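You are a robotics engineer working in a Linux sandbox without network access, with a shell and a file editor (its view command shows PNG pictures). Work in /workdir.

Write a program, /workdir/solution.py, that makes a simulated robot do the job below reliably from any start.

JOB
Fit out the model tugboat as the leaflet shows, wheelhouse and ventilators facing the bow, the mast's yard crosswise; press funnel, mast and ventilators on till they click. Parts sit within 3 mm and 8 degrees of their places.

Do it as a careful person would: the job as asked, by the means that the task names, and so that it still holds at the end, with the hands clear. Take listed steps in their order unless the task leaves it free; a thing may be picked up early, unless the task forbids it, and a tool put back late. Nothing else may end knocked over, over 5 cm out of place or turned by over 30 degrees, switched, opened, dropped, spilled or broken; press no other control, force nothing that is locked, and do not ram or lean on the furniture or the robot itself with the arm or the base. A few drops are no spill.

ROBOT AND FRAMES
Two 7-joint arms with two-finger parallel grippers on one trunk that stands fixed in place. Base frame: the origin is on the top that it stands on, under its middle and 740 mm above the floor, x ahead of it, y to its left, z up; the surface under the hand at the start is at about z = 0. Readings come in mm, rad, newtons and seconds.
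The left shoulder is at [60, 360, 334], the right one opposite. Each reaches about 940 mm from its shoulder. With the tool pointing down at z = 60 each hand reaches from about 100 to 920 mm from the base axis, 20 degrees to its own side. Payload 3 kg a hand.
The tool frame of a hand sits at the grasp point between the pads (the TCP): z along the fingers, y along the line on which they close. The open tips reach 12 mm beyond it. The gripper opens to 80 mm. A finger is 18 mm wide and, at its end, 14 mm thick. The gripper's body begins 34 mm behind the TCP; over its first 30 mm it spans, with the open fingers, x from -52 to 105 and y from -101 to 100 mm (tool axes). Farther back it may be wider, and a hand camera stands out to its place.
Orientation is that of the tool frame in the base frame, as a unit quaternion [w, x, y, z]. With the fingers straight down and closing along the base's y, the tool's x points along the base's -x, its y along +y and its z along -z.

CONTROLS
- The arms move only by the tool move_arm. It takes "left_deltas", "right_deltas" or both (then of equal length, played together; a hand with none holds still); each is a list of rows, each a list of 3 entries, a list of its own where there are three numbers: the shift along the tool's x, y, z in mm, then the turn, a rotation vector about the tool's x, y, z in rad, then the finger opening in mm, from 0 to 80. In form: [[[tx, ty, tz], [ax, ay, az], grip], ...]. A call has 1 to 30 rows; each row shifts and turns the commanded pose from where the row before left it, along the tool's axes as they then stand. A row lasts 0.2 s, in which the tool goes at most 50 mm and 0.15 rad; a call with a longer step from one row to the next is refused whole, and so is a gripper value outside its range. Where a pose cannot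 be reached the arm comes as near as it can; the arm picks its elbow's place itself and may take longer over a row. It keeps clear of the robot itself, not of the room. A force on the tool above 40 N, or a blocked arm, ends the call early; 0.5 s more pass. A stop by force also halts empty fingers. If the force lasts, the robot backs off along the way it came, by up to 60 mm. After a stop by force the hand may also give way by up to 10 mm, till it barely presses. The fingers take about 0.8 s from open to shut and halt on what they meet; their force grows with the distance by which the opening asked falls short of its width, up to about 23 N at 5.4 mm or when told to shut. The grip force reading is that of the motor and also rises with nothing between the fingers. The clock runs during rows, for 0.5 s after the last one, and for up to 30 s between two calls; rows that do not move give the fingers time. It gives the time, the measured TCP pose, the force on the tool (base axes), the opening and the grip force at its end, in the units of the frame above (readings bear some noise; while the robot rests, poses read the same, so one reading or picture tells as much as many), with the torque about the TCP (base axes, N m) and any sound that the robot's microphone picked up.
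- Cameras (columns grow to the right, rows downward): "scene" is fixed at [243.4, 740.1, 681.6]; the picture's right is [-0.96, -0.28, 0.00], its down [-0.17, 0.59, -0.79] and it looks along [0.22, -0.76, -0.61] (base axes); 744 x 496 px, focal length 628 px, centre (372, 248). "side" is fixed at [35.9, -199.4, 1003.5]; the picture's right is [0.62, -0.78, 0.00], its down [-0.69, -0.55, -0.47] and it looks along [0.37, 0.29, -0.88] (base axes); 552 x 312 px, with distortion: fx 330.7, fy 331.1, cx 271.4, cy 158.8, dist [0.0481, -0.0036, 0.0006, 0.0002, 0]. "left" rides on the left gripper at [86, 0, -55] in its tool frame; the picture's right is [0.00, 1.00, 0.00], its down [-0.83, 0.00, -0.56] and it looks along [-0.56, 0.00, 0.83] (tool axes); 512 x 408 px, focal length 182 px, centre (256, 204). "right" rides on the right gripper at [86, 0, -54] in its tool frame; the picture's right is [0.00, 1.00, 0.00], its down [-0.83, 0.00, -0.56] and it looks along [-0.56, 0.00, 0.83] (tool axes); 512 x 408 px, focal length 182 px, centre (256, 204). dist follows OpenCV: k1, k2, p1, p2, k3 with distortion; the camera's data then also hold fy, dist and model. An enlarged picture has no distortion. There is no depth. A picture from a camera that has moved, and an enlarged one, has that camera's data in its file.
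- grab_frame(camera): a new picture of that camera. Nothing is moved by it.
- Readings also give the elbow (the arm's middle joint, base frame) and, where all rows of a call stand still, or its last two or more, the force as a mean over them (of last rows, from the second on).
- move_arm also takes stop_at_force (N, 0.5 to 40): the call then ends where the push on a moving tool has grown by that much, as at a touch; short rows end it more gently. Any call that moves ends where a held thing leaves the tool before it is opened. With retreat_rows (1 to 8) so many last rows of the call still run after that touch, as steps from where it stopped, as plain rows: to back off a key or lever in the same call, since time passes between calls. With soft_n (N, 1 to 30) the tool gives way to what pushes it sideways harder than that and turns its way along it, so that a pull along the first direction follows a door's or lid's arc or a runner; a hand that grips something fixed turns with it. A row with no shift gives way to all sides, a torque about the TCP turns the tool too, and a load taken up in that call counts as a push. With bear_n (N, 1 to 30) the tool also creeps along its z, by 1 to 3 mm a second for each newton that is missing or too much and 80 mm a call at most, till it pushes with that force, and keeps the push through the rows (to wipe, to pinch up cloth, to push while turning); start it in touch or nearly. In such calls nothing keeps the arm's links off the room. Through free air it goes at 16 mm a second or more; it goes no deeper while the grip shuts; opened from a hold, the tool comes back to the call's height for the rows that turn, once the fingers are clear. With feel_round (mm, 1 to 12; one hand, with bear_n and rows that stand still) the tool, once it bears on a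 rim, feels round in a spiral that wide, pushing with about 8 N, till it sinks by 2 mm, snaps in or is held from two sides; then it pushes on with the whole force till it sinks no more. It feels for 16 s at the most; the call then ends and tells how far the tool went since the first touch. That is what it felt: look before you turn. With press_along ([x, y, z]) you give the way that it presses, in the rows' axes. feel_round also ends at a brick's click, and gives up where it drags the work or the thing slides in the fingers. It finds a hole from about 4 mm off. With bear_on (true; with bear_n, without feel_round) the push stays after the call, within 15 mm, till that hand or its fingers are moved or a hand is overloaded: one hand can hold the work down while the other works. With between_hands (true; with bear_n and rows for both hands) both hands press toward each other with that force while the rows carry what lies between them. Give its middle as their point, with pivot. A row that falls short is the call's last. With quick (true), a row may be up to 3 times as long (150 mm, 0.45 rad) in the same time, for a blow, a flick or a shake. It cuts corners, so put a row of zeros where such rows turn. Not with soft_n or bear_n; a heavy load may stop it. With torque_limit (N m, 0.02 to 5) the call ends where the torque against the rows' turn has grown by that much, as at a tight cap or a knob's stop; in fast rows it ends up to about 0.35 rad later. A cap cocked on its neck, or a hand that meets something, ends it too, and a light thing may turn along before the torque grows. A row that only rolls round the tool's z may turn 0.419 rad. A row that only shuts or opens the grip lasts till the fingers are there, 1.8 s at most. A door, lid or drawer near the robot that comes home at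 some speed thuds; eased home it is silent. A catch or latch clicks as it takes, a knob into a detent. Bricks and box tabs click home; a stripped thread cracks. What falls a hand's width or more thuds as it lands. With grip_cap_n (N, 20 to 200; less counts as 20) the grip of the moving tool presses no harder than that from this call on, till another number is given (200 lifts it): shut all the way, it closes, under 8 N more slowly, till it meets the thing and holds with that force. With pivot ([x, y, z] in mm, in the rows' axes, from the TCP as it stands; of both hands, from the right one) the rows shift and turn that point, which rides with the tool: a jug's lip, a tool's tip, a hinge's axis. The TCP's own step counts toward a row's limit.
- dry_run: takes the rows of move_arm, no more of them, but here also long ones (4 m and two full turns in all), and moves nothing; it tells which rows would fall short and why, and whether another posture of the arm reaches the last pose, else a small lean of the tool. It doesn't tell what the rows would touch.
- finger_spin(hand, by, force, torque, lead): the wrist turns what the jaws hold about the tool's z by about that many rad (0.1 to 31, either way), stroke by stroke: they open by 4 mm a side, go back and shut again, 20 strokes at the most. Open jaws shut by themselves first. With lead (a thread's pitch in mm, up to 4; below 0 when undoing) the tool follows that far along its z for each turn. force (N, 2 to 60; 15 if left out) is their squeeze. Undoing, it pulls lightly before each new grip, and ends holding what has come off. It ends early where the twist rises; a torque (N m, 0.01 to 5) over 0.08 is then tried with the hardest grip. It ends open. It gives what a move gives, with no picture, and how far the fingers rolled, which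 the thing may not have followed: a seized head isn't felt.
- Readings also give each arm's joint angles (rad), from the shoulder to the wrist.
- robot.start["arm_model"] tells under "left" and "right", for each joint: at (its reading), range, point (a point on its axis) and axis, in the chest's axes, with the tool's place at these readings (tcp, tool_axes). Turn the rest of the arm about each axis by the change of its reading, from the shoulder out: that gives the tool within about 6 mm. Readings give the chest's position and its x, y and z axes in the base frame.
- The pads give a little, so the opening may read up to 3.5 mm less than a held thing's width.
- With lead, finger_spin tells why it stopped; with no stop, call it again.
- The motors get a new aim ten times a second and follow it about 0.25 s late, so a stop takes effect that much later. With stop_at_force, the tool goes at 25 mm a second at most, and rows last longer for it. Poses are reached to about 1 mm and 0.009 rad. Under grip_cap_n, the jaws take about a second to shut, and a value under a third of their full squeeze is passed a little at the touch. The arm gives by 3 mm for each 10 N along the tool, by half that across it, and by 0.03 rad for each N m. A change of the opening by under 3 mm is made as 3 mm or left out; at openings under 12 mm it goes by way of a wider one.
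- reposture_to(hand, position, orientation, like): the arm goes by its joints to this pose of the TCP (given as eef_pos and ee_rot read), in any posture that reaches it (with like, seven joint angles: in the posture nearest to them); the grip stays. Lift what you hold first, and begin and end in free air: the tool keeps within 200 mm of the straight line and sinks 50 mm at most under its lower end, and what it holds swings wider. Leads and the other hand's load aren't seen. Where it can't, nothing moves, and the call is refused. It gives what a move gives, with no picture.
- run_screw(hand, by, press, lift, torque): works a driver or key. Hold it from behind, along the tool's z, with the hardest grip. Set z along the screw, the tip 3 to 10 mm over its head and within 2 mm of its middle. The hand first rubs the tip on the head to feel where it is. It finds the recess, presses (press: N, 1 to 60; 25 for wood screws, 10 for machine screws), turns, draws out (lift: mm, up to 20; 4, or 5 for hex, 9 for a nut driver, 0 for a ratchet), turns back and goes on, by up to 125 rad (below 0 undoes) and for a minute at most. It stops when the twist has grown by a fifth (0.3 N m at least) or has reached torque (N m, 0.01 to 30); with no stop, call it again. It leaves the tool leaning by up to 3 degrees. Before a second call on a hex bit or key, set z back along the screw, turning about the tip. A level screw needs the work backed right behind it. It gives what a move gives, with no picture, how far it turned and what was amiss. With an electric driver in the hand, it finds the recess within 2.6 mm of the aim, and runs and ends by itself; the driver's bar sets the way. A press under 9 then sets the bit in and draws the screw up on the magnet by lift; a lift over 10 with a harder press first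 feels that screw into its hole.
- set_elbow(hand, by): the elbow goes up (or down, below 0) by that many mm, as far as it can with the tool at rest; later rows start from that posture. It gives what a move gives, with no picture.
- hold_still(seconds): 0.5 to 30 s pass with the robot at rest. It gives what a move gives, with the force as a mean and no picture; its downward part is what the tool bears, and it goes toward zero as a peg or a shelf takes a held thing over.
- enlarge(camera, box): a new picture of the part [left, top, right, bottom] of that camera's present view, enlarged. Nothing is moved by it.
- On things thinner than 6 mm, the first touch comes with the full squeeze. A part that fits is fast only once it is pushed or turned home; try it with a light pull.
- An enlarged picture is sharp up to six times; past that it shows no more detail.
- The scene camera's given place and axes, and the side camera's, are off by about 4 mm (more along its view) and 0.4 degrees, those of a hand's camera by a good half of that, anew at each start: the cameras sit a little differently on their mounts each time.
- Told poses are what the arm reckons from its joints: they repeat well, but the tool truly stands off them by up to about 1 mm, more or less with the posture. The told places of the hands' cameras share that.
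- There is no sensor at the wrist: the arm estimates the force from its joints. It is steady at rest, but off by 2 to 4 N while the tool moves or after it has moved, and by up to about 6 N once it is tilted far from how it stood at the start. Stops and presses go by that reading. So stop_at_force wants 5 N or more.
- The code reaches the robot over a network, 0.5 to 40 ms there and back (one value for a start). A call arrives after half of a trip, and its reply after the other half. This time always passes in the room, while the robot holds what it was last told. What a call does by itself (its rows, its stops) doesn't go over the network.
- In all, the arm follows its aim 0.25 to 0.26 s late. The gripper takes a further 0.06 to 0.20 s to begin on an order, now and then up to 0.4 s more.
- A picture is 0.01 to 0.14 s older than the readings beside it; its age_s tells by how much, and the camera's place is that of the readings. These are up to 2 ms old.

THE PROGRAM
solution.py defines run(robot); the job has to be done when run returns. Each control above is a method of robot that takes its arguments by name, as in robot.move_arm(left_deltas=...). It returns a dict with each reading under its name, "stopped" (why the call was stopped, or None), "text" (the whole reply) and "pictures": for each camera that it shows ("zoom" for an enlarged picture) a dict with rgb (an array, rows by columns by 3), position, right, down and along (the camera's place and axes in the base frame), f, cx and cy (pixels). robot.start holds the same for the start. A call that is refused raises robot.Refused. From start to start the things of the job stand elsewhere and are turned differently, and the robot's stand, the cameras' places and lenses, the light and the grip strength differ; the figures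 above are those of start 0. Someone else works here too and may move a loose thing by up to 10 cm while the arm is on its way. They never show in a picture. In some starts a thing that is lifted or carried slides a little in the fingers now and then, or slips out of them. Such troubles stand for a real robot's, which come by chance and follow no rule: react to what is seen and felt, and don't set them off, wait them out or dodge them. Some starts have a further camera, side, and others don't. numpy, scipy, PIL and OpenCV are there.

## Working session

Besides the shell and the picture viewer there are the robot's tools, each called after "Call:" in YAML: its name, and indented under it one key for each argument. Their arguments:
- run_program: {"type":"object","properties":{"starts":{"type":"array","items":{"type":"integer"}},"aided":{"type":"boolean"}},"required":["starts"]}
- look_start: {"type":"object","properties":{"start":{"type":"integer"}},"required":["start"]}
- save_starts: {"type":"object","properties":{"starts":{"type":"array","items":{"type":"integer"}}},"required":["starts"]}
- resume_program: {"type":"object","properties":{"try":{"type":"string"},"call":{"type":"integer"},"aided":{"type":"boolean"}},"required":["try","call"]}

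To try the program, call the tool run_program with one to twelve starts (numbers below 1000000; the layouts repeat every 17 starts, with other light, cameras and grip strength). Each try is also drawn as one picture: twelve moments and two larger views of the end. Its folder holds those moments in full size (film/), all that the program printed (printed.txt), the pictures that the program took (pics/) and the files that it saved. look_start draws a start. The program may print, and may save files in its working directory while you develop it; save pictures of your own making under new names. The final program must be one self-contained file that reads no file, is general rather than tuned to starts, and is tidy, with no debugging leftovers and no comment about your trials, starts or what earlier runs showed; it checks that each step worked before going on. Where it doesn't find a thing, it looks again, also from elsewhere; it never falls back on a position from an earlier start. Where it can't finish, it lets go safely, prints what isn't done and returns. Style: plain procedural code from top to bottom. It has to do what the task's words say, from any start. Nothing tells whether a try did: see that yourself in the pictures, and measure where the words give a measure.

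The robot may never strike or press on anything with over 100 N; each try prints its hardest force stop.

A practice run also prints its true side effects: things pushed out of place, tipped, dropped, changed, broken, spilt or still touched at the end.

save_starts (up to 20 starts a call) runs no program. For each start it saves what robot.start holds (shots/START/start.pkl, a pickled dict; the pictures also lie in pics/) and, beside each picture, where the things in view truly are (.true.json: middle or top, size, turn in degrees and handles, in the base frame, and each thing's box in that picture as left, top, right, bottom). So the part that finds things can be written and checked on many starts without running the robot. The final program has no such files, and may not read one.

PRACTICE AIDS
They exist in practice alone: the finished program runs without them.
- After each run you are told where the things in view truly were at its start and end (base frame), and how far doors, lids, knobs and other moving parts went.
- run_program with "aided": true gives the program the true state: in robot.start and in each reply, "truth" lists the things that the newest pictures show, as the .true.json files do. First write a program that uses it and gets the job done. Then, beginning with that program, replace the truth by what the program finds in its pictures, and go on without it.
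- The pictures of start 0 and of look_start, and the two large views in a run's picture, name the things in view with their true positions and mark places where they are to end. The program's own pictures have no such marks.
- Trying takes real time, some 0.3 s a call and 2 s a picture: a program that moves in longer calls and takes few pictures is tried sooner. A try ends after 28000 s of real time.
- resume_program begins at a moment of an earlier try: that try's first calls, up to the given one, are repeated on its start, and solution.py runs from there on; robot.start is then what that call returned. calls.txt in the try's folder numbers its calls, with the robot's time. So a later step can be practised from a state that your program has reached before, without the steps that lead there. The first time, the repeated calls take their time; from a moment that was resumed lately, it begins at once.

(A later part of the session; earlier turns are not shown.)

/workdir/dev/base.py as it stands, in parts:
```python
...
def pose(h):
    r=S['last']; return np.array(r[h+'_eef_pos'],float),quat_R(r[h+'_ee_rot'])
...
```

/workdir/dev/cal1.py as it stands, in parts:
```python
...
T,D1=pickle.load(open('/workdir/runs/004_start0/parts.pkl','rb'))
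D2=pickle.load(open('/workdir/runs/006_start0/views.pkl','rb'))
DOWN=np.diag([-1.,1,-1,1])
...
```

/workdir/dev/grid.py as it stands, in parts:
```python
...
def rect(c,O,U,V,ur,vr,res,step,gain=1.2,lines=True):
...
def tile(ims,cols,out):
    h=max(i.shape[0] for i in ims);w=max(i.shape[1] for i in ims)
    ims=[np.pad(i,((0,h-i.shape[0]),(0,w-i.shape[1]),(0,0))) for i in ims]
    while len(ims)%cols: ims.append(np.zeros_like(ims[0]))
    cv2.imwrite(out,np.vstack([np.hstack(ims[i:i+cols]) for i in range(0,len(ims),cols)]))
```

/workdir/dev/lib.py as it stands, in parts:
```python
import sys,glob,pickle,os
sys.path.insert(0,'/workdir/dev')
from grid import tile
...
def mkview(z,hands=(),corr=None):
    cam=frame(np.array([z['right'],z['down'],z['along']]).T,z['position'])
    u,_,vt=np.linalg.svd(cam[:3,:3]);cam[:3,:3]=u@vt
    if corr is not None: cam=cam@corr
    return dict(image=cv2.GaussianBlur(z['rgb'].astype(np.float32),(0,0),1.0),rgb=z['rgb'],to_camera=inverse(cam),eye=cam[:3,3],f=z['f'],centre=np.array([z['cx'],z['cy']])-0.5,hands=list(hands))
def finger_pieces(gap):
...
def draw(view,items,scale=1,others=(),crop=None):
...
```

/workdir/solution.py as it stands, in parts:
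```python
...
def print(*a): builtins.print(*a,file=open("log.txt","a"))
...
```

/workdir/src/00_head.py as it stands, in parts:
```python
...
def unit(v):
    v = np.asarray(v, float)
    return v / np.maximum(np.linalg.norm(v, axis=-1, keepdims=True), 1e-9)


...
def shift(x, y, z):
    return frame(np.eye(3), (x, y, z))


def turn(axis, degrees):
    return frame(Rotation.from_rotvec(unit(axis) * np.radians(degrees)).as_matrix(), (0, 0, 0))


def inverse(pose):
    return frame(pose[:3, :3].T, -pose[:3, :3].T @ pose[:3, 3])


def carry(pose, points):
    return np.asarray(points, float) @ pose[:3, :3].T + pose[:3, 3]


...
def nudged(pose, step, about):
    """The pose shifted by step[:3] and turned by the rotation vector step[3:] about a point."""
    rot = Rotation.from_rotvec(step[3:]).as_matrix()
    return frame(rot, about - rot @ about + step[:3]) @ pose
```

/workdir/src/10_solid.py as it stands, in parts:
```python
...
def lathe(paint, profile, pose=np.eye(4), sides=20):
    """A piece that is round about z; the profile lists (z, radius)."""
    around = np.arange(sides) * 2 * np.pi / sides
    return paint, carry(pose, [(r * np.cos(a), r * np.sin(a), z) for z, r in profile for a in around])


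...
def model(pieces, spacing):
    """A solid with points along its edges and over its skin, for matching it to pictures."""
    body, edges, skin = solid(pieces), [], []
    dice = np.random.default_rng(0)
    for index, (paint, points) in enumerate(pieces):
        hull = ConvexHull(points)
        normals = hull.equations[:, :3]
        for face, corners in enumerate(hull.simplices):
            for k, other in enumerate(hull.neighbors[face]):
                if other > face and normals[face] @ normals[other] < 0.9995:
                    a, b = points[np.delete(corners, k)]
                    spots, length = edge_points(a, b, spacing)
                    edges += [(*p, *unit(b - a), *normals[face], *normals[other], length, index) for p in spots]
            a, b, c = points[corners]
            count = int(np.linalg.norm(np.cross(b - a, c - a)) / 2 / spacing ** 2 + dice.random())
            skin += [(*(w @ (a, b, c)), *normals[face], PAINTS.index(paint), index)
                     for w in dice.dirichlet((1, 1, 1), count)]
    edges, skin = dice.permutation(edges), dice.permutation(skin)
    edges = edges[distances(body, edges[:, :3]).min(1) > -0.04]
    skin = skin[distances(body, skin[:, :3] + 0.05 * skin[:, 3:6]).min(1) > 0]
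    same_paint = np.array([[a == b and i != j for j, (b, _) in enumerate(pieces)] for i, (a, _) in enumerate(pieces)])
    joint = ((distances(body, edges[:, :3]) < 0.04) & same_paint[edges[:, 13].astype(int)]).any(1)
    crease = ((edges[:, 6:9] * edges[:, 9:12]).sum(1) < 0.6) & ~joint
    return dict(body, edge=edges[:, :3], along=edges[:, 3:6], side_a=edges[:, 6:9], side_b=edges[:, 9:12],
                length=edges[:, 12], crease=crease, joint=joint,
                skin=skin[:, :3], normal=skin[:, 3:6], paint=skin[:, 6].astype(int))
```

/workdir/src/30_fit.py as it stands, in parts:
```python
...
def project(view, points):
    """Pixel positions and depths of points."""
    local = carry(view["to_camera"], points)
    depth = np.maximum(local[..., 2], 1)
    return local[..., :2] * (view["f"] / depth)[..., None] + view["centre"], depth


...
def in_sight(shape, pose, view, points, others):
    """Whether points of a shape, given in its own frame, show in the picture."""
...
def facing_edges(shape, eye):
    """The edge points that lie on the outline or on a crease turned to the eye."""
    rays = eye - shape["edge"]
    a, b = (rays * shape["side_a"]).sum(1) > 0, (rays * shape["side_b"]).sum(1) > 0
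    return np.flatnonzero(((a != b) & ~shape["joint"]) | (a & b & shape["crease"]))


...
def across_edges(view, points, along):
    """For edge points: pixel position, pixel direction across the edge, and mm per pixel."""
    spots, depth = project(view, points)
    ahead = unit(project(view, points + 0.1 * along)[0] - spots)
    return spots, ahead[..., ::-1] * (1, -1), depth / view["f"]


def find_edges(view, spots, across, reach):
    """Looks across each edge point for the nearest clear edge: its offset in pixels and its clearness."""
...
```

View /workdir/start0/pics/000_scene.png

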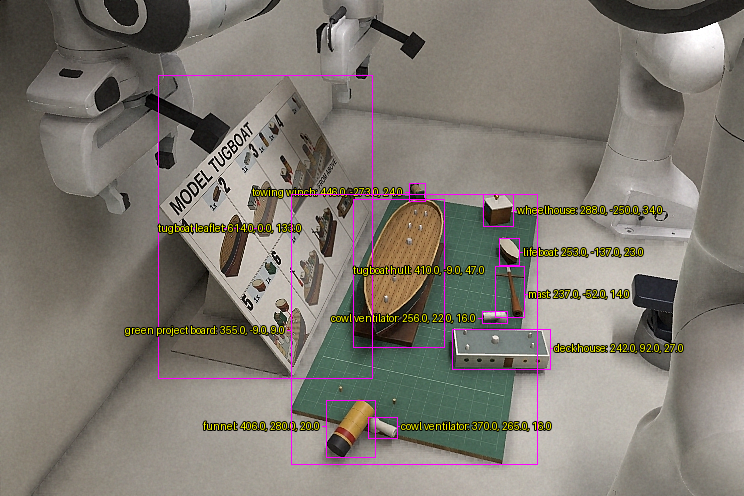

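```bash
cd /workdir && cat dev/grid.py dev/mont.py dev/ortho.py; cat solution.py | tail -40; cat shots/0/pics/000_scene.true.json | head -c 2500; ls runs/006_start0 runs/006_start0/pics | head -40
```

```text
import numpy as np,cv2
def proj(c,P):
    d=np.asarray(P,float)-c['position']
    z=d@c['along']
    return np.stack([c['cx']+c['f']*(d@c['right'])/z,c['cy']+c['f']*(d@c['down'])/z],-1)
def rect(c,O,U,V,ur,vr,res,step,gain=1.2,lines=True):
    us=np.arange(ur[0],ur[1],res);vs=np.arange(vr[0],vr[1],res)
    A,B=np.meshgrid(us,vs)
    uv=proj(c,np.asarray(O)+A[...,None]*np.asarray(U)+B[...,None]*np.asarray(V)).astype(np.float32)-0.5
    im=cv2.remap(c['rgb'][:,:,::-1].copy(),uv[...,0],uv[...,1],cv2.INTER_CUBIC)
    im=np.clip(255*(im/255.*gain)**0.8,0,255).astype(np.uint8)
    o=im.copy()
    for u in range(int(np.ceil(ur[0]/step)*step),int(ur[1]),step):
        r=int(round((u-ur[0])/res));cv2.line(o,(r,0),(r,5000),(255,0,255),1);cv2.putText(im,str(u),(r+1,10),0,0.35,(0,255,255));cv2.putText(o,str(u),(r+1,10),0,0.35,(0,255,255))
    for v in range(int(np.ceil(vr[0]/step)*step),int(vr[1]),step):
        r=int(round((v-vr[0])/res));cv2.line(o,(0,r),(5000,r),(255,0,255),1);cv2.putText(im,str(v),(1,r-1),0,0.35,(0,255,255));cv2.putText(o,str(v),(1,r-1),0,0.35,(0,255,255))
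    return cv2.addWeighted(im,0.6,o,0.4,0) if lines else im
def tile(ims,cols,out):
    h=max(i.shape[0] for i in ims);w=max(i.shape[1] for i in ims)
    ims=[np.pad(i,((0,h-i.shape[0]),(0,w-i.shape[1]),(0,0))) for i in ims]
    while len(ims)%cols: ims.append(np.zeros_like(ims[0]))
    cv2.imwrite(out,np.vstack([np.hstack(ims[i:i+cols]) for i in range(0,len(ims),cols)]))
import sys,cv2,numpy as np
out=sys.argv[1];cols=int(sys.argv[2]);fs=sys.argv[3:]
ims=[cv2.imread(f) for f in fs]
h,w=ims[0].shape[:2]
ims=[cv2.resize(i,(w,h)) for i in ims]
for i,f in zip(ims,fs): cv2.putText(i,f.split('/')[-1][:-4],(3,14),0,0.45,(255,0,255),1)
while len(ims)%cols: ims.append(np.zeros_like(ims[0]))
cv2.imwrite(out,np.vstack([np.hstack(ims[i:i+cols]) for i in range(0,len(ims),cols)]))
import pickle,numpy as np,cv2,json,sys
def proj(c,P):
    d=np.asarray(P,float)-c['position']
    z=d@c['along']
    return np.stack([c['cx']+c['f']*(d@c['right'])/z,c['cy']+c['f']*(d@c['down'])/z],-1)
out=[]
for s,b in ((12,(255,-9)),(16,(355,41)),(5,(305,-159)),(4,(355,-59))):
    d=pickle.load(open(f'shots/{s}/start.pkl','rb'));c=d['pictures']['scene']
    xs=np.arange(1000,-300,-2.);ys=np.arange(900,-1000,-2.)
    X,Y=np.meshgrid(xs,ys,indexing='ij')
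    uv=proj(c,np.stack([X,Y,0*X],-1)).astype(np.float32)
    im=cv2.remap(c['rgb'][:,:,::-1].copy(),uv[...,0],uv[...,1],cv2.INTER_LINEAR)
    for x in range(-200,1000,100):
        r=int((1000-x)/2);cv2.line(im,(0,r),(2000,r),(255,0,255),1);cv2.putText(im,str(x),(2,r-2),0,0.4,(0,255,255))
    for y in range(-900,900,100):
        r=int((900-y)/2);cv2.line(im,(r,0),(r,2000),(255,0,255),1);cv2.putText(im,str(y),(r+2,12),0,0.4,(0,255,255))
    cv2.putText(im,f'{s} {b}',(60,40),0,0.7,(0,0,255),2)
    out.append(im)
cv2.imwrite('/tmp/m.png',np.vstack([np.hstack(out[:2]),np.hstack(out[2:])]))
        d=(Ji@(e-(J@g[...,None])[...,0])[...,None])[...,0]+g
        Q=np.clip(Q+d/np.maximum(1,np.abs(d).max(1,keepdims=True)/0.4),m['lo'],m['hi'])
    return Q,np.linalg.norm(e,axis=1)
def best_ik(h,p,R):
    m=ARM[h];s=m['point'][0];a=np.arctan2(p[1]-s[1],p[0]-s[0])*m['axis'][0][2]
    seeds=[[a,0.1,0,2.2,q5,1.2,q7] for q5 in (0,1.3,-1.3) for q7 in (-2.8,-0.8,1.2)]
    Q,e=ik(h,np.array(p,float),R,seeds)
    mar=np.minimum(Q-m['lo'],m['hi']-Q).min(1)
    el=fk(h,Q)[2][:,3]
    c=np.where((e<3e-3)&(mar>0.03)&(el[:,1]>-520),np.abs(Q[:,2])+0.3*np.abs(Q[:,4])-2*np.minimum(mar,0.5),99)
    return Q[c.argmin()] if c.min()<99 else None
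def jump(robot,h,p,R):
    q=best_ik(h,p,R)
    if q is None: print(h,'no ik',np.round(p));return False
    try: S['last']=robot.reposture_to(hand=h,position=list(map(float,p)),orientation=R_quat(R),like=list(map(float,q)))
    except robot.Refused as e: print('refused',e);return False
    p0,R0=pose(h)
    print(h,'jump',np.round(p),'err',np.round(p0-p,1),S['last']['stopped'],np.round(q,2),np.round(S['last'][h+'_joint angles']-q,2),'t',S['last']['time'])
    return True
def run(robot):
    S['last']=robot.start; load_arms(robot.start); t0=time.time()
    D=[]
    b=[t for t in robot.start['truth'] if 'hull' in t['name']][0]['centre']; bx,by=b[0]-55,b[1]
    for h in ('left','right'): goto(robot,h,pose(h)[0]*[1,1,0]+[0,0,350],DOWN)
    print('t',time.time()-t0)
    jump(robot,'left',np.array([400,500,340.]),DOWN)
    R=ry(20)@DOWN
    truth={}
    for h,ys in (('right',(-90,-270)),('left',(90,270))):
        for y in ys:
            p=np.array([bx+42,by+y,310.])
            if not jump(robot,h,p,R):
                if not jump(robot,h,p+[40,0,0],ry(26)@DOWN): continue
            print('t',time.time()-t0)
            for box in ([106,0,406,240],[171,5,341,141],[171,115,341,251])+(([180,225,332,346],) if abs(y)<100 else ()):
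                r=robot.enlarge(camera=h,box=box); D.append((h,y,box,r['pictures']['zoom'],pose(h)))
                for t in r.get('truth',[]): truth[(t['name'],tuple(t['centre']))]=t
            print('t',time.time()-t0)
        jump(robot,h,np.array([450,500 if h=='left' else by-450,340.]),DOWN)
    pickle.dump((bx,by,list(truth.values()),D),open('survey.pkl','wb'))
{"time_s": 0.0, "things": [{"name": "deckhouse", "centre": [242.0, 92.0, 27.0], "size": [130.0, 52.0, 35.0], "yaw": 15.0, "tilt": 0, "foot_top_z": [9.0, 44.0], "box": [452, 329, 550, 369]}, {"name": "wheelhouse", "centre": [288.0, -250.0, 34.0], "size": [37.0, 43.0, 49.0], "yaw": 122.0, "tilt": 0, "foot_top_z": [9.0, 58.0], "box": [483, 194, 513, 226]}, {"name": "towing winch", "centre": [446.0, -273.0, 24.0], "size": [22.0, 34.0, 30.0], "yaw": 34.0, "tilt": 0, "foot_top_z": [9.0, 39.0], "box": [409, 183, 425, 201]}, {"name": "lifeboat", "centre": [253.0, -137.0, 23.0], "size": [24.0, 60.0, 27.0], "yaw": -148.0, "tilt": 0, "foot_top_z": [9.0, 36.0], "box": [499, 238, 519, 265]}, {"name": "funnel", "centre": [406.0, 280.0, 20.0], "size": [28.0, 28.0, 68.0], "yaw": 168.0, "tilt": 101, "foot_top_z": [-5.0, 45.0], "box": [326, 400, 375, 457]}, {"name": "cowl ventilator", "centre": [370.0, 265.0, 16.0], "size": [15.0, 18.0, 38.0], "yaw": 126.0, "tilt": 90, "foot_top_z": [9.0, 24.0], "box": [368, 417, 397, 438]}, {"name": "cowl ventilator", "centre": [256.0, 22.0, 16.0], "size": [15.0, 18.0, 38.0], "yaw": 22.0, "tilt": 90, "foot_top_z": [9.0, 24.0], "box": [482, 311, 507, 323]}, {"name": "mast", "centre": [237.0, -52.0, 14.0], "size": [15.0, 48.0, 120.0], "yaw": -133.0, "tilt": 93, "foot_top_z": [2.0, 26.0], "box": [495, 266, 524, 317]}, {"name": "tugboat leaflet", "centre": [614.0, 0.0, 133.0], "size": [420.0,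 193.0, 265.0], "yaw": -89.0, "tilt": 0, "foot_top_z": [0.0, 265.0], "box": [158, 75, 372, 378]}, {"name": "tugboat hull", "centre": [410.0, -9.0, 47.0], "size": [322.0, 97.0, 75.0], "yaw": -90.0, "tilt": 0, "foot_top_z": [9.0, 84.0], "box": [353, 199, 444, 347]}, {"name": "green project board", "centre": [355.0, -9.0, 9.0], "size": [550.0, 280.0, 17.0], "yaw": -90.0, "tilt": 0, "foot_top_z": [0.0, 17.0], "box": [291, 194, 537, 464]}]}runs/006_start0:
calls.txt
film
film.png
pics
printed.txt
solution.py
views.pkl

runs/006_start0/pics:
000_left.json
000_left.png
000_right.json
000_right.png
000_scene.json
000_scene.png
000_side.json
000_side.png
003_zoom.json
003_zoom.png
005_zoom.json
005_zoom.png
008_zoom.json
008_zoom.png
011_zoom.json
011_zoom.png
014_zoom.json
014_zoom.png
016_zoom.json
016_zoom.png
019_zoom.json
019_zoom.png
021_zoom.json
021_zoom.png
024_zoom.json
024_zoom.png
026_zoom.json
026_zoom.png
029_zoom.json
029_zoom.png
```

```bash
cd /workdir/dev && cat > /tmp/a.py <<'E'
import sys; sys.path.insert(0,'/workdir/dev')
from lib import *
D2=pickle.load(open('/workdir/runs/006_start0/views.pkl','rb'))
ims=[]
for i,(tag,h,z,L,R,g) in enumerate(D2):
    if tag=='hull':
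        print(i,h,np.round(z['position']),np.round(z['along'],2),round(z['f']))
        im=z['rgb'][:,:,::-1].copy(); cv2.putText(im,str(i),(5,20),0,.7,(255,0,255),2); ims.append(im)
tile(ims[:12],4,'/tmp/m.png')
print([ (i,d[0]) for i,d in enumerate(D2)])
E
python3 /tmp/a.py; sed -n '/^def run/,$p' ../runs/006_start0/solution.py
```

```text
0 right [ 393. -100.  269.] [ 0.3   0.   -0.95] 618
1 right [ 275. -100.  231.] [ 0.79  0.   -0.61] 618
2 right [ 390. -219.  242.] [ 0.13  0.72 -0.68] 618
3 right [351.   3. 242.] [ 0.37 -0.63 -0.68] 618
4 right [ 498. -116.  260.] [-0.59  0.1  -0.8 ] 618
5 right [393. -10. 269.] [ 0.29 -0.   -0.96] 618
6 right [276.  -9. 232.] [ 0.79 -0.   -0.62] 618
7 right [ 391. -128.  242.] [ 0.13  0.72 -0.68] 618
8 right [499. -26. 260.] [-0.59  0.11 -0.8 ] 618
9 right [393.  89. 269.] [ 0.29  0.   -0.96] 618
10 right [276.  89. 231.] [ 0.79  0.   -0.62] 618
11 right [390. -29. 242.] [ 0.13  0.72 -0.68] 618
12 right [499.  74. 260.] [-0.6   0.11 -0.8 ] 618
[(0, 'hull'), (1, 'hull'), (2, 'hull'), (3, 'hull'), (4, 'hull'), (5, 'hull'), (6, 'hull'), (7, 'hull'), (8, 'hull'), (9, 'hull'), (10, 'hull'), (11, 'hull'), (12, 'hull'), (13, 'deckhouse'), (14, 'deckhouse'), (15, 'deckhouse'), (16, 'deckhouse'), (17, 'deckhouse'), (18, 'wheelhouse'), (19, 'wheelhouse'), (20, 'wheelhouse'), (21, 'wheelhouse'), (22, 'wheelhouse'), (23, 'wheelhouse'), (24, 'winch'), (25, 'winch'), (26, 'winch'), (27, 'winch'), (28, 'winch'), (29, 'winch'), (30, 'lifeboat'), (31, 'lifeboat'), (32, 'lifeboat'), (33, 'lifeboat'), (34, 'lifeboat'), (35, 'vent'), (36, 'vent'), (37, 'vent'), (38, 'vent'), (39, 'mast'), (40, 'mast'), (41, 'mast'), (42, 'mast'), (43, 'mast'), (44, 'mast'), (45, 'funnel'), (46, 'funnel'), (47, 'funnel'), (48, 'funnel'), (49, 'funnel'), (50, 'funnel'),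 (51, 'funnel')]
def run(robot):
    S['last']=robot.start; load_arms(robot.start)
    D=[]
    def snap(h,P,w,tag):
        z=zoom_at(robot,h,cam_at(robot,h),P,w,int(w*0.8)); D.append((tag,h,z,pose('left'),pose('right'),S['last']['right_finger_gap']))
    def grip(g):
        S['last']=robot.move_arm(right_deltas=[[[0,0,0],[0,0,0],g]]*3)
    park=lambda: jump(robot,'left',np.array([400,480,330.]),DOWN)
    park()
    # hull views
    for c in ([410,-100,70],[410,-9,70],[410,90,70]):
        for az,el,d in ((0,85,200),(0,50,210),(80,55,210),(-60,55,210),(170,65,210)):
            p,R=view_pose(c,d,az,el,-12)
            if jump(robot,'right',p,R): snap('right',c,150,'hull')
    P=np.array([300,-40,220.])
    jobs=[('deckhouse',[242,92,40],15,[0,0,14],150,70),('wheelhouse',[288,-250,50],122-90,[0,0,16],85,60),('winch',[446,-273,38],34,[0,0,14],70,50),
          ('lifeboat',[253,-137,37],-148+90+180,[0,0,14],80,50),('vent',[262,24,24],20,[0,0,8],70,30),('mast',[232,-32,23],103,[0,0,8],150,40),('funnel',[408,286,27],74,[0,0,8],90,45)]
    for name,c,yaw,off,w,op in jobs:
        c=np.array(c,float);R=rz(yaw)@DOWN
        jump(robot,'right',c+[0,0,150],R);grip(op)
        goto(robot,'right',c+[0,0,20],R,op);goto(robot,'right',c,R,op);grip(0)
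        print(name,S['last']['right_finger_gap'],S['last']['right_grip_force'])
        goto(robot,'right',c+[0,0,150],R,0)
        jump(robot,'right',P,DOWN)
        snap('right',P+R@np.array(off),int(w*1.6),name)
        p,Rl=view_pose(P-[0,0,10],200,-90,5,-8)
        jump(robot,'left',p,Rl)
        for Rr in (rz(-90)@DOWN,rz(-45)@DOWN,DOWN,rz(45)@DOWN,rz(90)@DOWN,rz(170)@DOWN,rx(65)@rz(90)@DOWN,rx(50)@rz(170)@DOWN,rx(-40)@rz(90)@DOWN):
            if jump(robot,'right',P,Rr): snap('left',P+Rr@np.array(off),w,name)
        jump(robot,'right',P,DOWN)
        park()
        jump(robot,'right',c+[0,0,150],R)
        goto(robot,'right',c+[0,0,20],R,0);goto(robot,'right',c+[0,0,1],R,0);grip(op);goto(robot,'right',c+[0,0,150],R,op)
    pickle.dump(D,open('views.pkl','wb'))
```

View /tmp/m.png

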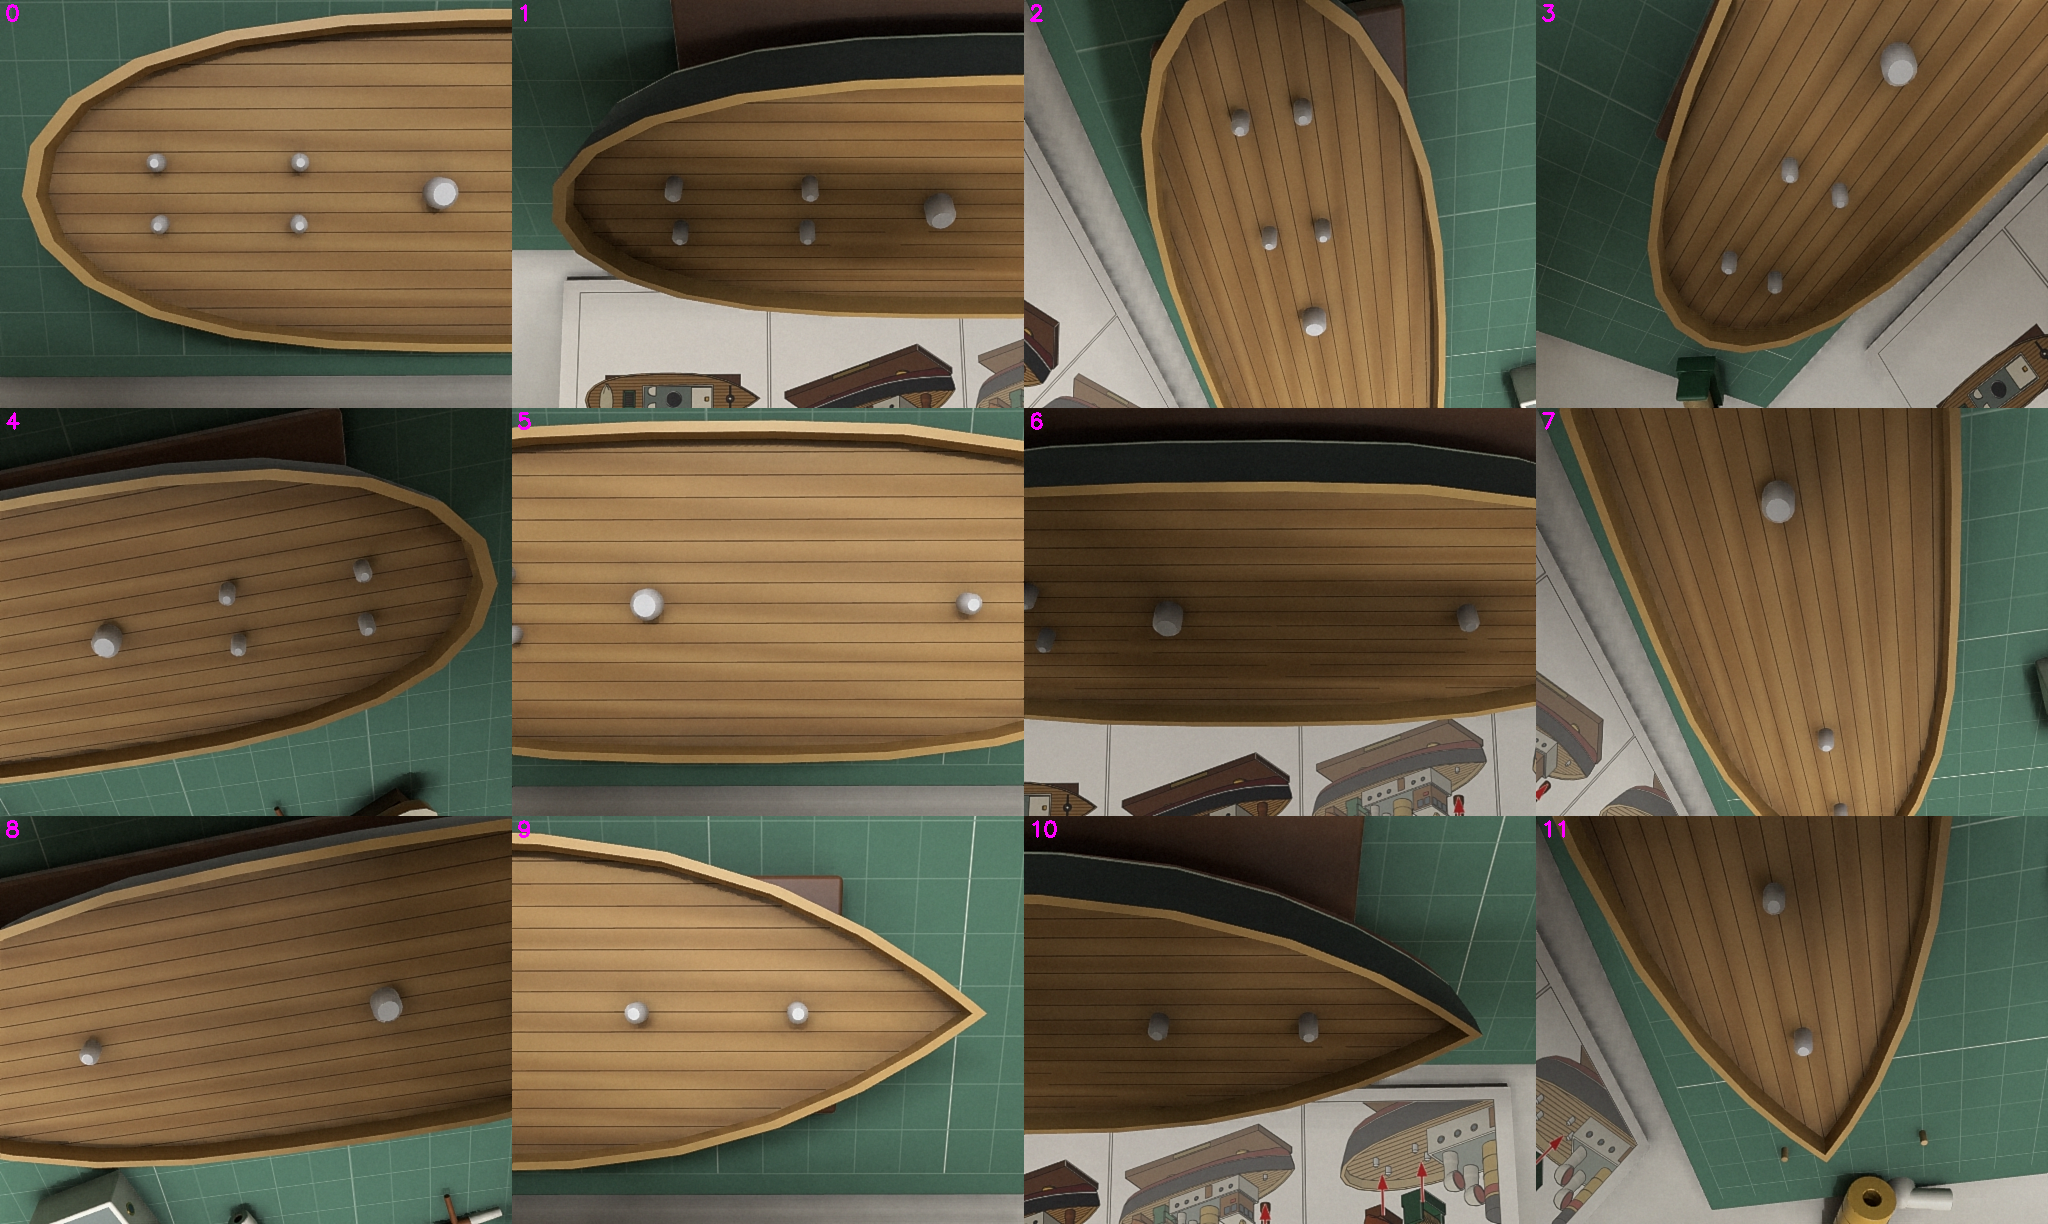

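```bash
cd /workdir/dev && cat > /tmp/a.py <<'E'
import sys; sys.path.insert(0,'/workdir/dev')
from lib import *
from grid import rect
from scipy.optimize import least_squares
D2=pickle.load(open('/workdir/runs/006_start0/views.pkl','rb'))
obs={0:dict(l0=(154,163),l1=(159,225),w0=(300,162),w1=(299,225),big=(444,193),stern=(23,194)),
1:dict(l0=(161,196),l1=(168,240),w0=(299,197),w1=(295,241),big=(430,221)),
2:dict(l1=(217,129),l0=(280,119),w1=(245,245),w0=(298,237),big=(290,329)),
3:dict(big=(364,72),w0=(255,177),w1=(304,202),l0=(193,269),l1=(239,288),stern=(207,352)),
4:dict(big=(104,238),w1=(226,192),w0=(238,242),l1=(365,170),l0=(369,222),stern=(497,175)),
5:dict(big=(133,197),small=(461,196)),6:dict(big=(144,220),small=(446,217)),7:dict(big=(243,102),small=(291,339)),
8:dict(small=(87,243),big=(388,196)),9:dict(small=(121,197),mast=(286,198),bow=(474,197)),10:dict(small=(133,219),mast=(285,220),bow=(457,218)),11:dict(small=(238,91),mast=(268,233),bow=(291,345))}
names=sorted({k for o in obs.values() for k in o})
def res(x,pr=False):
    corr=nudged(np.eye(4),x[:6],np.zeros(3));r=[]
    for i,o in obs.items():
        v=mkview(D2[i][2],corr=corr)
        for k,uv in o.items():
            j=names.index(k);r+=list(project(v,x[6+3*j:9+3*j])[0]-uv)
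    return np.r_[r,x[:3]/2,x[3:6]/0.005]
x=np.r_[np.zeros(6),np.tile([410,0,75],len(names))]
s=least_squares(res,x);print(np.round(s.x[:6],4),np.std(s.fun))
for j,k in enumerate(names): print(k,np.round(s.x[6+3*j:9+3*j],2))
pickle.dump(s.x[:6],open('/tmp/corr.pkl','wb'))
corr=nudged(np.eye(4),s.x[:6],np.zeros(3))
ims=[]
for i,ur in ((0,(-165,-35)),(5,(-70,65)),(9,(35,170))):
    v=mkview(D2[i][2],corr=corr);c=inverse(v['to_camera'])
    z=dict(D2[i][2],position=c[:3,3],right=c[:3,0],down=c[:3,1],along=c[:3,2])
    ims.append(rect(z,(410,-9,{0:77,5:77,9:80}[i]),(0,1,0),(1,0,0),ur,(-55,55),0.2,10))
tile(ims,3,'/tmp/m.png')
E
python3 /tmp/a.py
```

```text
[ 1.985   2.9802  1.1027 -0.0055 -0.0201 -0.0083] 3.1446036723223316
big [411.08 -47.91  84.45]
bow [411.21 150.21  84.27]
l0 [ 401.87 -132.05   83.84]
l1 [ 419.64 -131.97   84.05]
mast [411.3   95.76  84.69]
small [411.01  47.79  84.63]
stern [ 414.51 -167.88   89.54]
w0 [402.21 -89.94  83.65]
w1 [419.92 -90.03  84.1 ]
```

View /tmp/m.png

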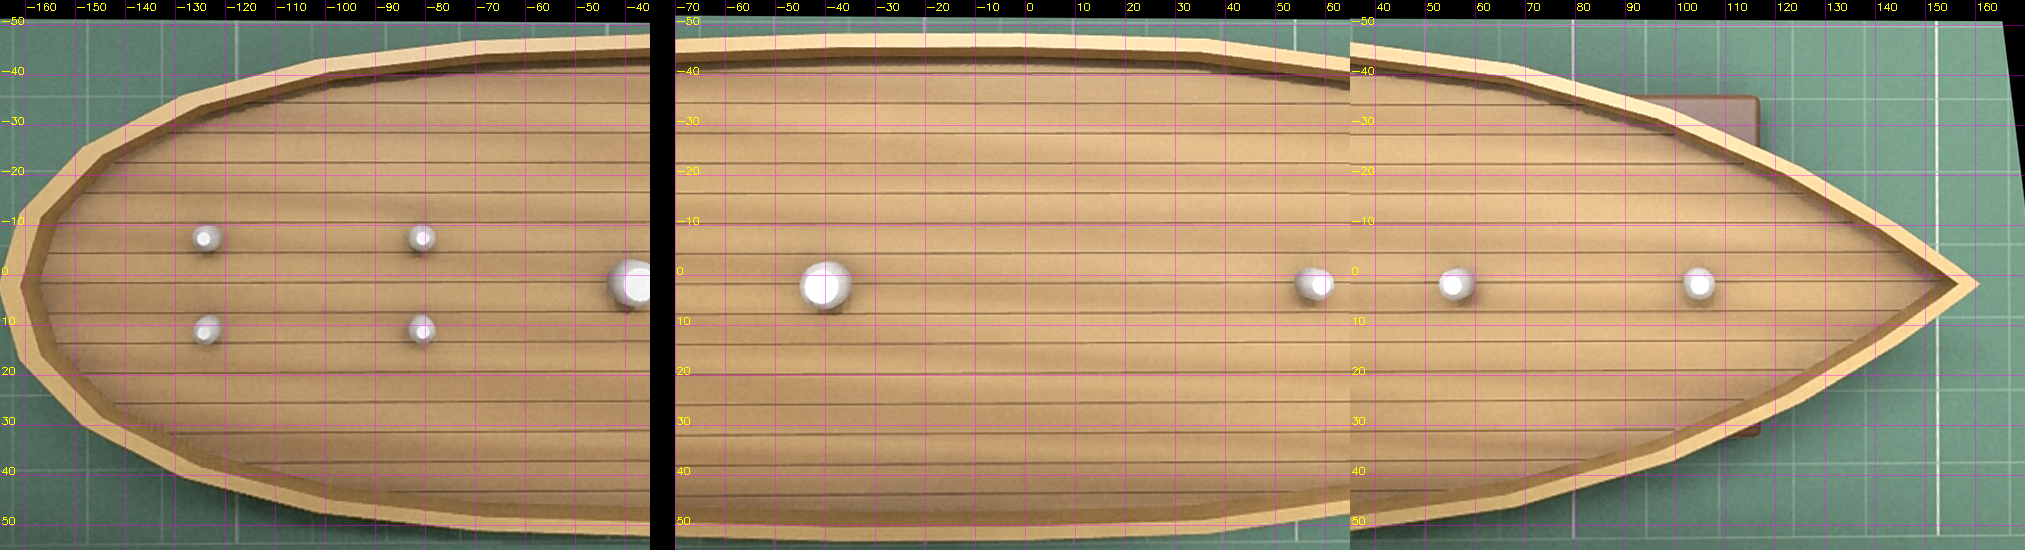

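```bash
cd /workdir/dev && sed -i 's/,stern=(207,352))/)/; s/{0:77,5:77,9:80}\[i\]/84/; s/s=least_squares(res,x)/s=least_squares(res,x,loss="soft_l1")/' /tmp/a.py && python3 /tmp/a.py
```

```text
[-1.6804e+00  2.5819e+00  1.9030e+00 -3.5000e-03 -1.7000e-03 -1.3000e-03] 0.6545368932036134
big [410.92 -47.88  83.42]
bow [410.82 150.48  83.63]
l0 [ 401.82 -132.02   82.67]
l1 [ 419.61 -131.95   82.83]
mast [410.95  95.73  83.92]
small [410.87  47.95  83.47]
stern [ 410.54 -171.17   82.19]
w0 [402.09 -89.95  82.6 ]
w1 [419.82 -89.99  82.95]
```

View /tmp/m.png

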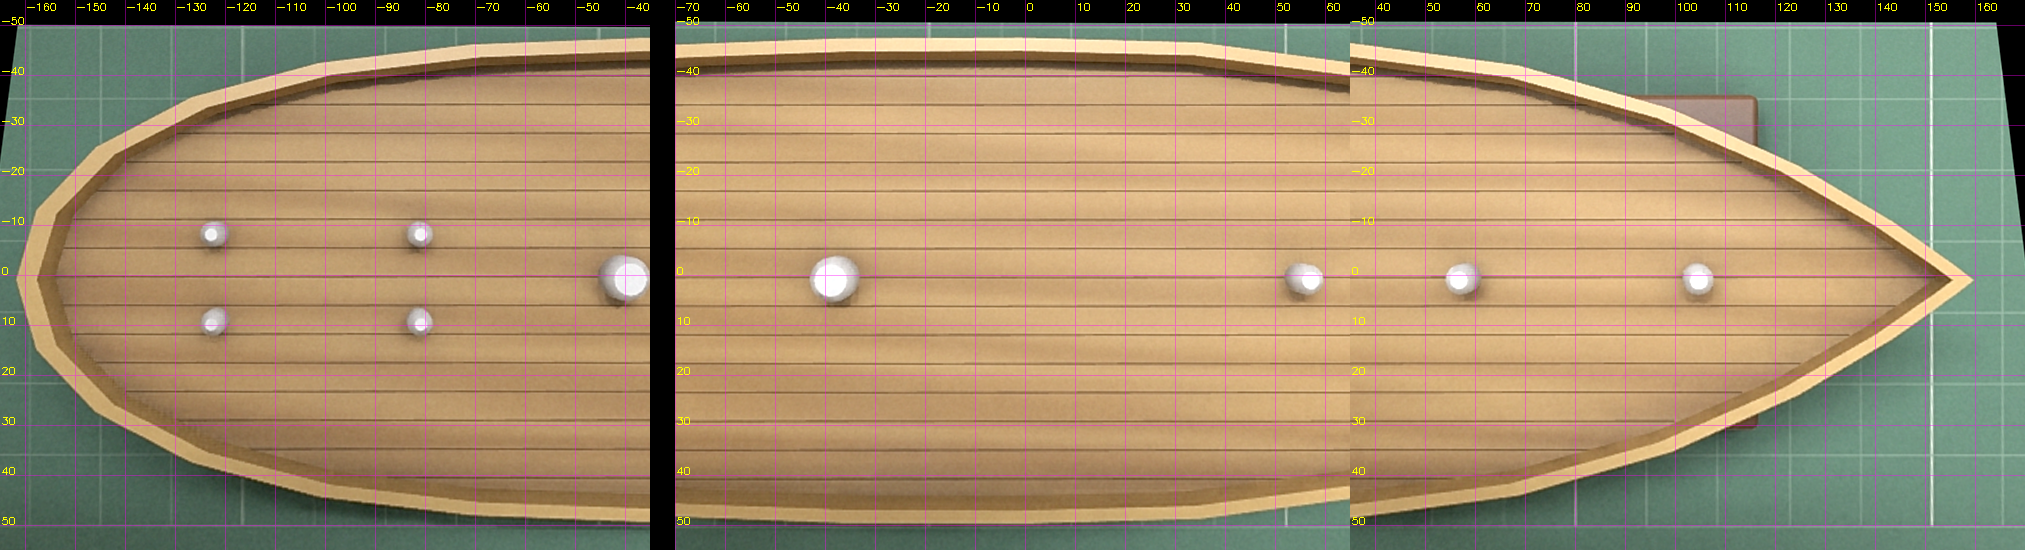

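```bash
cd /workdir/dev && sed -i 's/length=edges\[:, 12\], crease=crease/length=edges[:, 12], piece=edges[:, 13].astype(int), crease=crease/' ../src/10_solid.py && cat >> dims.py <<'E'
def m_hull(d):
    xs=[d['x%d'%i] for i in range(14)];bs=[0]+[d['b%d'%i] for i in range(1,13)]+[0]
    out=np.array(list(zip(xs,bs))+list(zip(xs,-np.array(bs)))[-2:0:-1])
    e=unit(np.roll(out,-1,0)-out);n=e[:,::-1]*(1,-1);m=n+np.roll(n,1,0);m=2*m/(m*m).sum(1)[:,None]
    inn=out+d['th']*m
    P=[('deck',np.array([(*p,z) for p in out for z in (0,-12)]))]
    for i in range(len(out)):
        P.append(('deck',np.array([(*p[j],z) for p in (out,inn) for j in (i-1,i) for z in (0,d['h'])])))
    pg=lambda x,y,r,t,h: lathe('steel',[(0,r),(h-d['pc'],r),(h,t)],shift(x,y,0),16)
    P+=[pg(d['lx'],s*d['ly'],d['r'],d['t'],d['ph']) for s in (1,-1)]+[pg(d['wx'],s*d['wy'],d['r'],d['t'],d['ph']) for s in (1,-1)]
    P+=[pg(d['bx'],0,d['br'],d['bt'],d['bh']),pg(d['sx'],0,d['sr'],d['st'],d['bh']),pg(d['mx'],0,d['mr'],d['mt'],d['mh'])]
    return P
D_hull=dict(th=2.7,h=8,pc=2.5,lx=-122,ly=9,wx=-80,wy=9,r=2.6,t=1.3,ph=7.5,bx=-38,br=4.8,bt=3.4,bh=8,sx=58,sr=3.2,st=1.8,mx=106,mr=3.2,mt=1.9,mh=8)
for i,(x,b) in enumerate(((-161,0),(-157,13.8),(-145,26.5),(-126,36.5),(-100,43.5),(-69.5,47.2),(-35.6,48.4),(0,48.5),(35.6,47.6),(69.5,43),(100,34.4),(125.5,23),(145,10.8),(160.5,0))):
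    D_hull['x%d'%i]=x
    if b: D_hull['b%d'%i]=b
E
cat > ba.py <<'E'
from lib import *
def verts(P): return np.concatenate([p for _,p in P])
def index_edges(M,P):
    off=np.cumsum([0]+[len(p) for _,p in P]);I=[];
    for p,a,k in zip(M['edge'],M['along'],M['piece']):
        V=P[k][1]-p;t=V@a;ok=np.linalg.norm(V-np.outer(t,a),axis=1)<1e-4
        i=np.where(ok&(t<0),t,-1e9).argmax();j=np.where(ok&(t>0),t,1e9).argmin()
        I.append((off[k]+i,off[k]+j,-t[i]/(t[j]-t[i])))
    I=np.array(I);return I[:,0].astype(int),I[:,1].astype(int),I[:,2]
def adjust(mf,D,obs,fixed=(),reaches=(1.5,1,1,.7,.7,.5,.5,.5),sd=1.5,vs=(0.4,0.15),mount=None,ms=(2,.3),spacing=1.2):
    """obs: list of dict(z,hands,pose(group id),cam); poses: dict"""
    views,poses=obs;D=dict(D);D0=dict(D);keys=[k for k in D if k not in fixed];gs=list(poses)
    cams=sorted({v['cam'] for v in views});mount=mount or {}
    nk=len(keys);N=nk+6*len(gs)+6*len(views)+6*len(cams);x=np.zeros(N)
    six=lambda a,b:[a]*3+[np.radians(b)]*3
    prior=np.r_[[sd]*nk,six(10,10)*len(gs),six(*vs)*len(views),six(*ms)*len(cams)]**-2.
    for reach in reaches:
        P=mf(D);M=model(P,spacing);i,j,t=index_edges(M,P);V=verts(P)
        dV=np.array([(verts(mf(dict(D,**{k:D[k]+1e-3})))-V)/1e-3 for k in keys]).reshape(nk,len(V),3)
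        dE=dV[:,i]*(1-t)[:,None]+dV[:,j]*t[:,None]
        A=[];out=[]
        for n,v in enumerate(views):
            sv=slice(nk+6*len(gs)+6*n,nk+6*len(gs)+6*n+6);c=cams.index(v['cam']);sc=slice(N-6*len(cams)+6*c,N-6*len(cams)+6*c+6)
            view=mkview(v['z'],v['hands'],nudged(np.eye(4),x[sv]+x[sc]+mount.get(v['cam'],0),np.zeros(3)));pose=poses[v['g']];out.append((view,pose))
            pick=facing_edges(M,carry(inverse(pose),view['eye']));pick=pick[in_sight(M,pose,view,M['edge'][pick],[])]
            if len(pick)<5: continue
            pts=carry(pose,M['edge'][pick]);spots,across,scale=across_edges(view,pts,M['along'][pick]@pose[:3,:3].T)
            off,clear=find_edges(view,spots,across,max(2.5,reach/scale.mean()))
            pc=np.c_[across,-(across*(spots-view['centre'])).sum(1)/view['f']];push=pc@view['to_camera'][:3,:3]
            J=np.zeros((len(pick),N));J[:,:nk]=np.einsum('knd,nd->nk',dE[:,pick],push@pose[:3,:3])
            g=nk+6*gs.index(v['g']);J[:,g:g+6]=np.c_[push,np.cross(pts-pose[:3,3],push)]
            J[:,sv]=J[:,sc]=-np.c_[pc,np.cross(carry(view['to_camera'],pts),pc)]
            A.append(np.c_[J,off*scale,clear*M['length'][pick]/2,scale])
        A=np.concatenate(A);J,e,w0,scale=A[:,:-3],A[:,-3],A[:,-2],A[:,-1];s=np.zeros(N)
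        for _ in range(5):
            w=w0/(np.maximum(reach/4,.7*scale)**2+(e-J@s)**2);H=J.T*w@J+np.diag(prior);s=np.linalg.solve(H,J.T@(w*e)-prior*x)
        x+=s
        for k,ds in zip(keys,s): D[k]+=ds
        for n,g in enumerate(gs): poses[g]=nudged(poses[g],s[nk+6*n:nk+6*n+6],poses[g][:3,3])
    sig=np.sqrt(np.diag(np.linalg.inv(H)))
    print('med',np.round(np.median(np.abs(e-J@s)),3),' '.join('%s=%.2f%s'%(k,D[k],'?' if sig[n]>.3 else '') for n,k in enumerate(keys)))
    return D,model(mf(D),spacing),[(v,poses[w['g']]) for (v,_),w in zip(out,views)],x[N-6*len(cams):],x[nk+6*len(gs):N-6*len(cams)].reshape(-1,6)
E
cat > /tmp/a.py <<'E'
import sys; sys.path.insert(0,'/workdir/dev')
from ba import *
np.set_printoptions(precision=3,suppress=True,linewidth=150)
D2=pickle.load(open('/workdir/runs/006_start0/views.pkl','rb'))
views=[dict(z=d[2],hands=[],g=0,cam='right') for d in D2[:13]]
poses={0:shift(410.8,-10,75.3)@turn(Z,89.93)@turn(Y,-.25)}
c0=pickle.load(open('/tmp/corr.pkl','rb'))
D,M,out,m,vs=adjust(m_hull,D_hull,(views,poses),fixed=('wx',),mount=dict(right=c0))
print(poses[0],m+c0,vs.std(0))
tile([draw(out[i][0],[(M,out[i][1])],1.2) for i in (0,1,2,6,9,11)],3,'/tmp/m.png')
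E
python3 /tmp/a.py
```

```text
med 0.037 th=2.69 h=8.12 pc=1.83 lx=-121.92 ly=8.99 wy=8.98 r=2.48 t=1.26 ph=8.24 bx=-38.09 br=4.47 bt=3.35 bh=8.24 sx=57.81 sr=2.99 st=1.79 mx=105.79 mr=2.99 mt=1.80 mh=9.18 x0=-160.85 x1=-157.21 b1=12.54 x2=-142.70 b2=27.40 x3=-125.50 b3=36.54 x4=-99.53 b4=43.42 x5=-69.12? b5=47.10 x6=-35.48? b6=48.39 x7=-0.12? b7=48.54 x8=35.30? b8=47.59 x9=69.04? b9=43.15 x10=99.53? b10=34.59 x11=124.69? b11=23.50 x12=144.59? b12=11.80? x13=161.13?
[[  0.001  -1.      0.    410.99 ]
 [  1.      0.001   0.001  -9.873]
 [ -0.001   0.      1.     75.663]
 [  0.      0.      0.      1.   ]] [-1.423  3.465  2.472  0.001 -0.002 -0.   ] [0.116 0.118 0.145 0.001 0.001 0.001]
```

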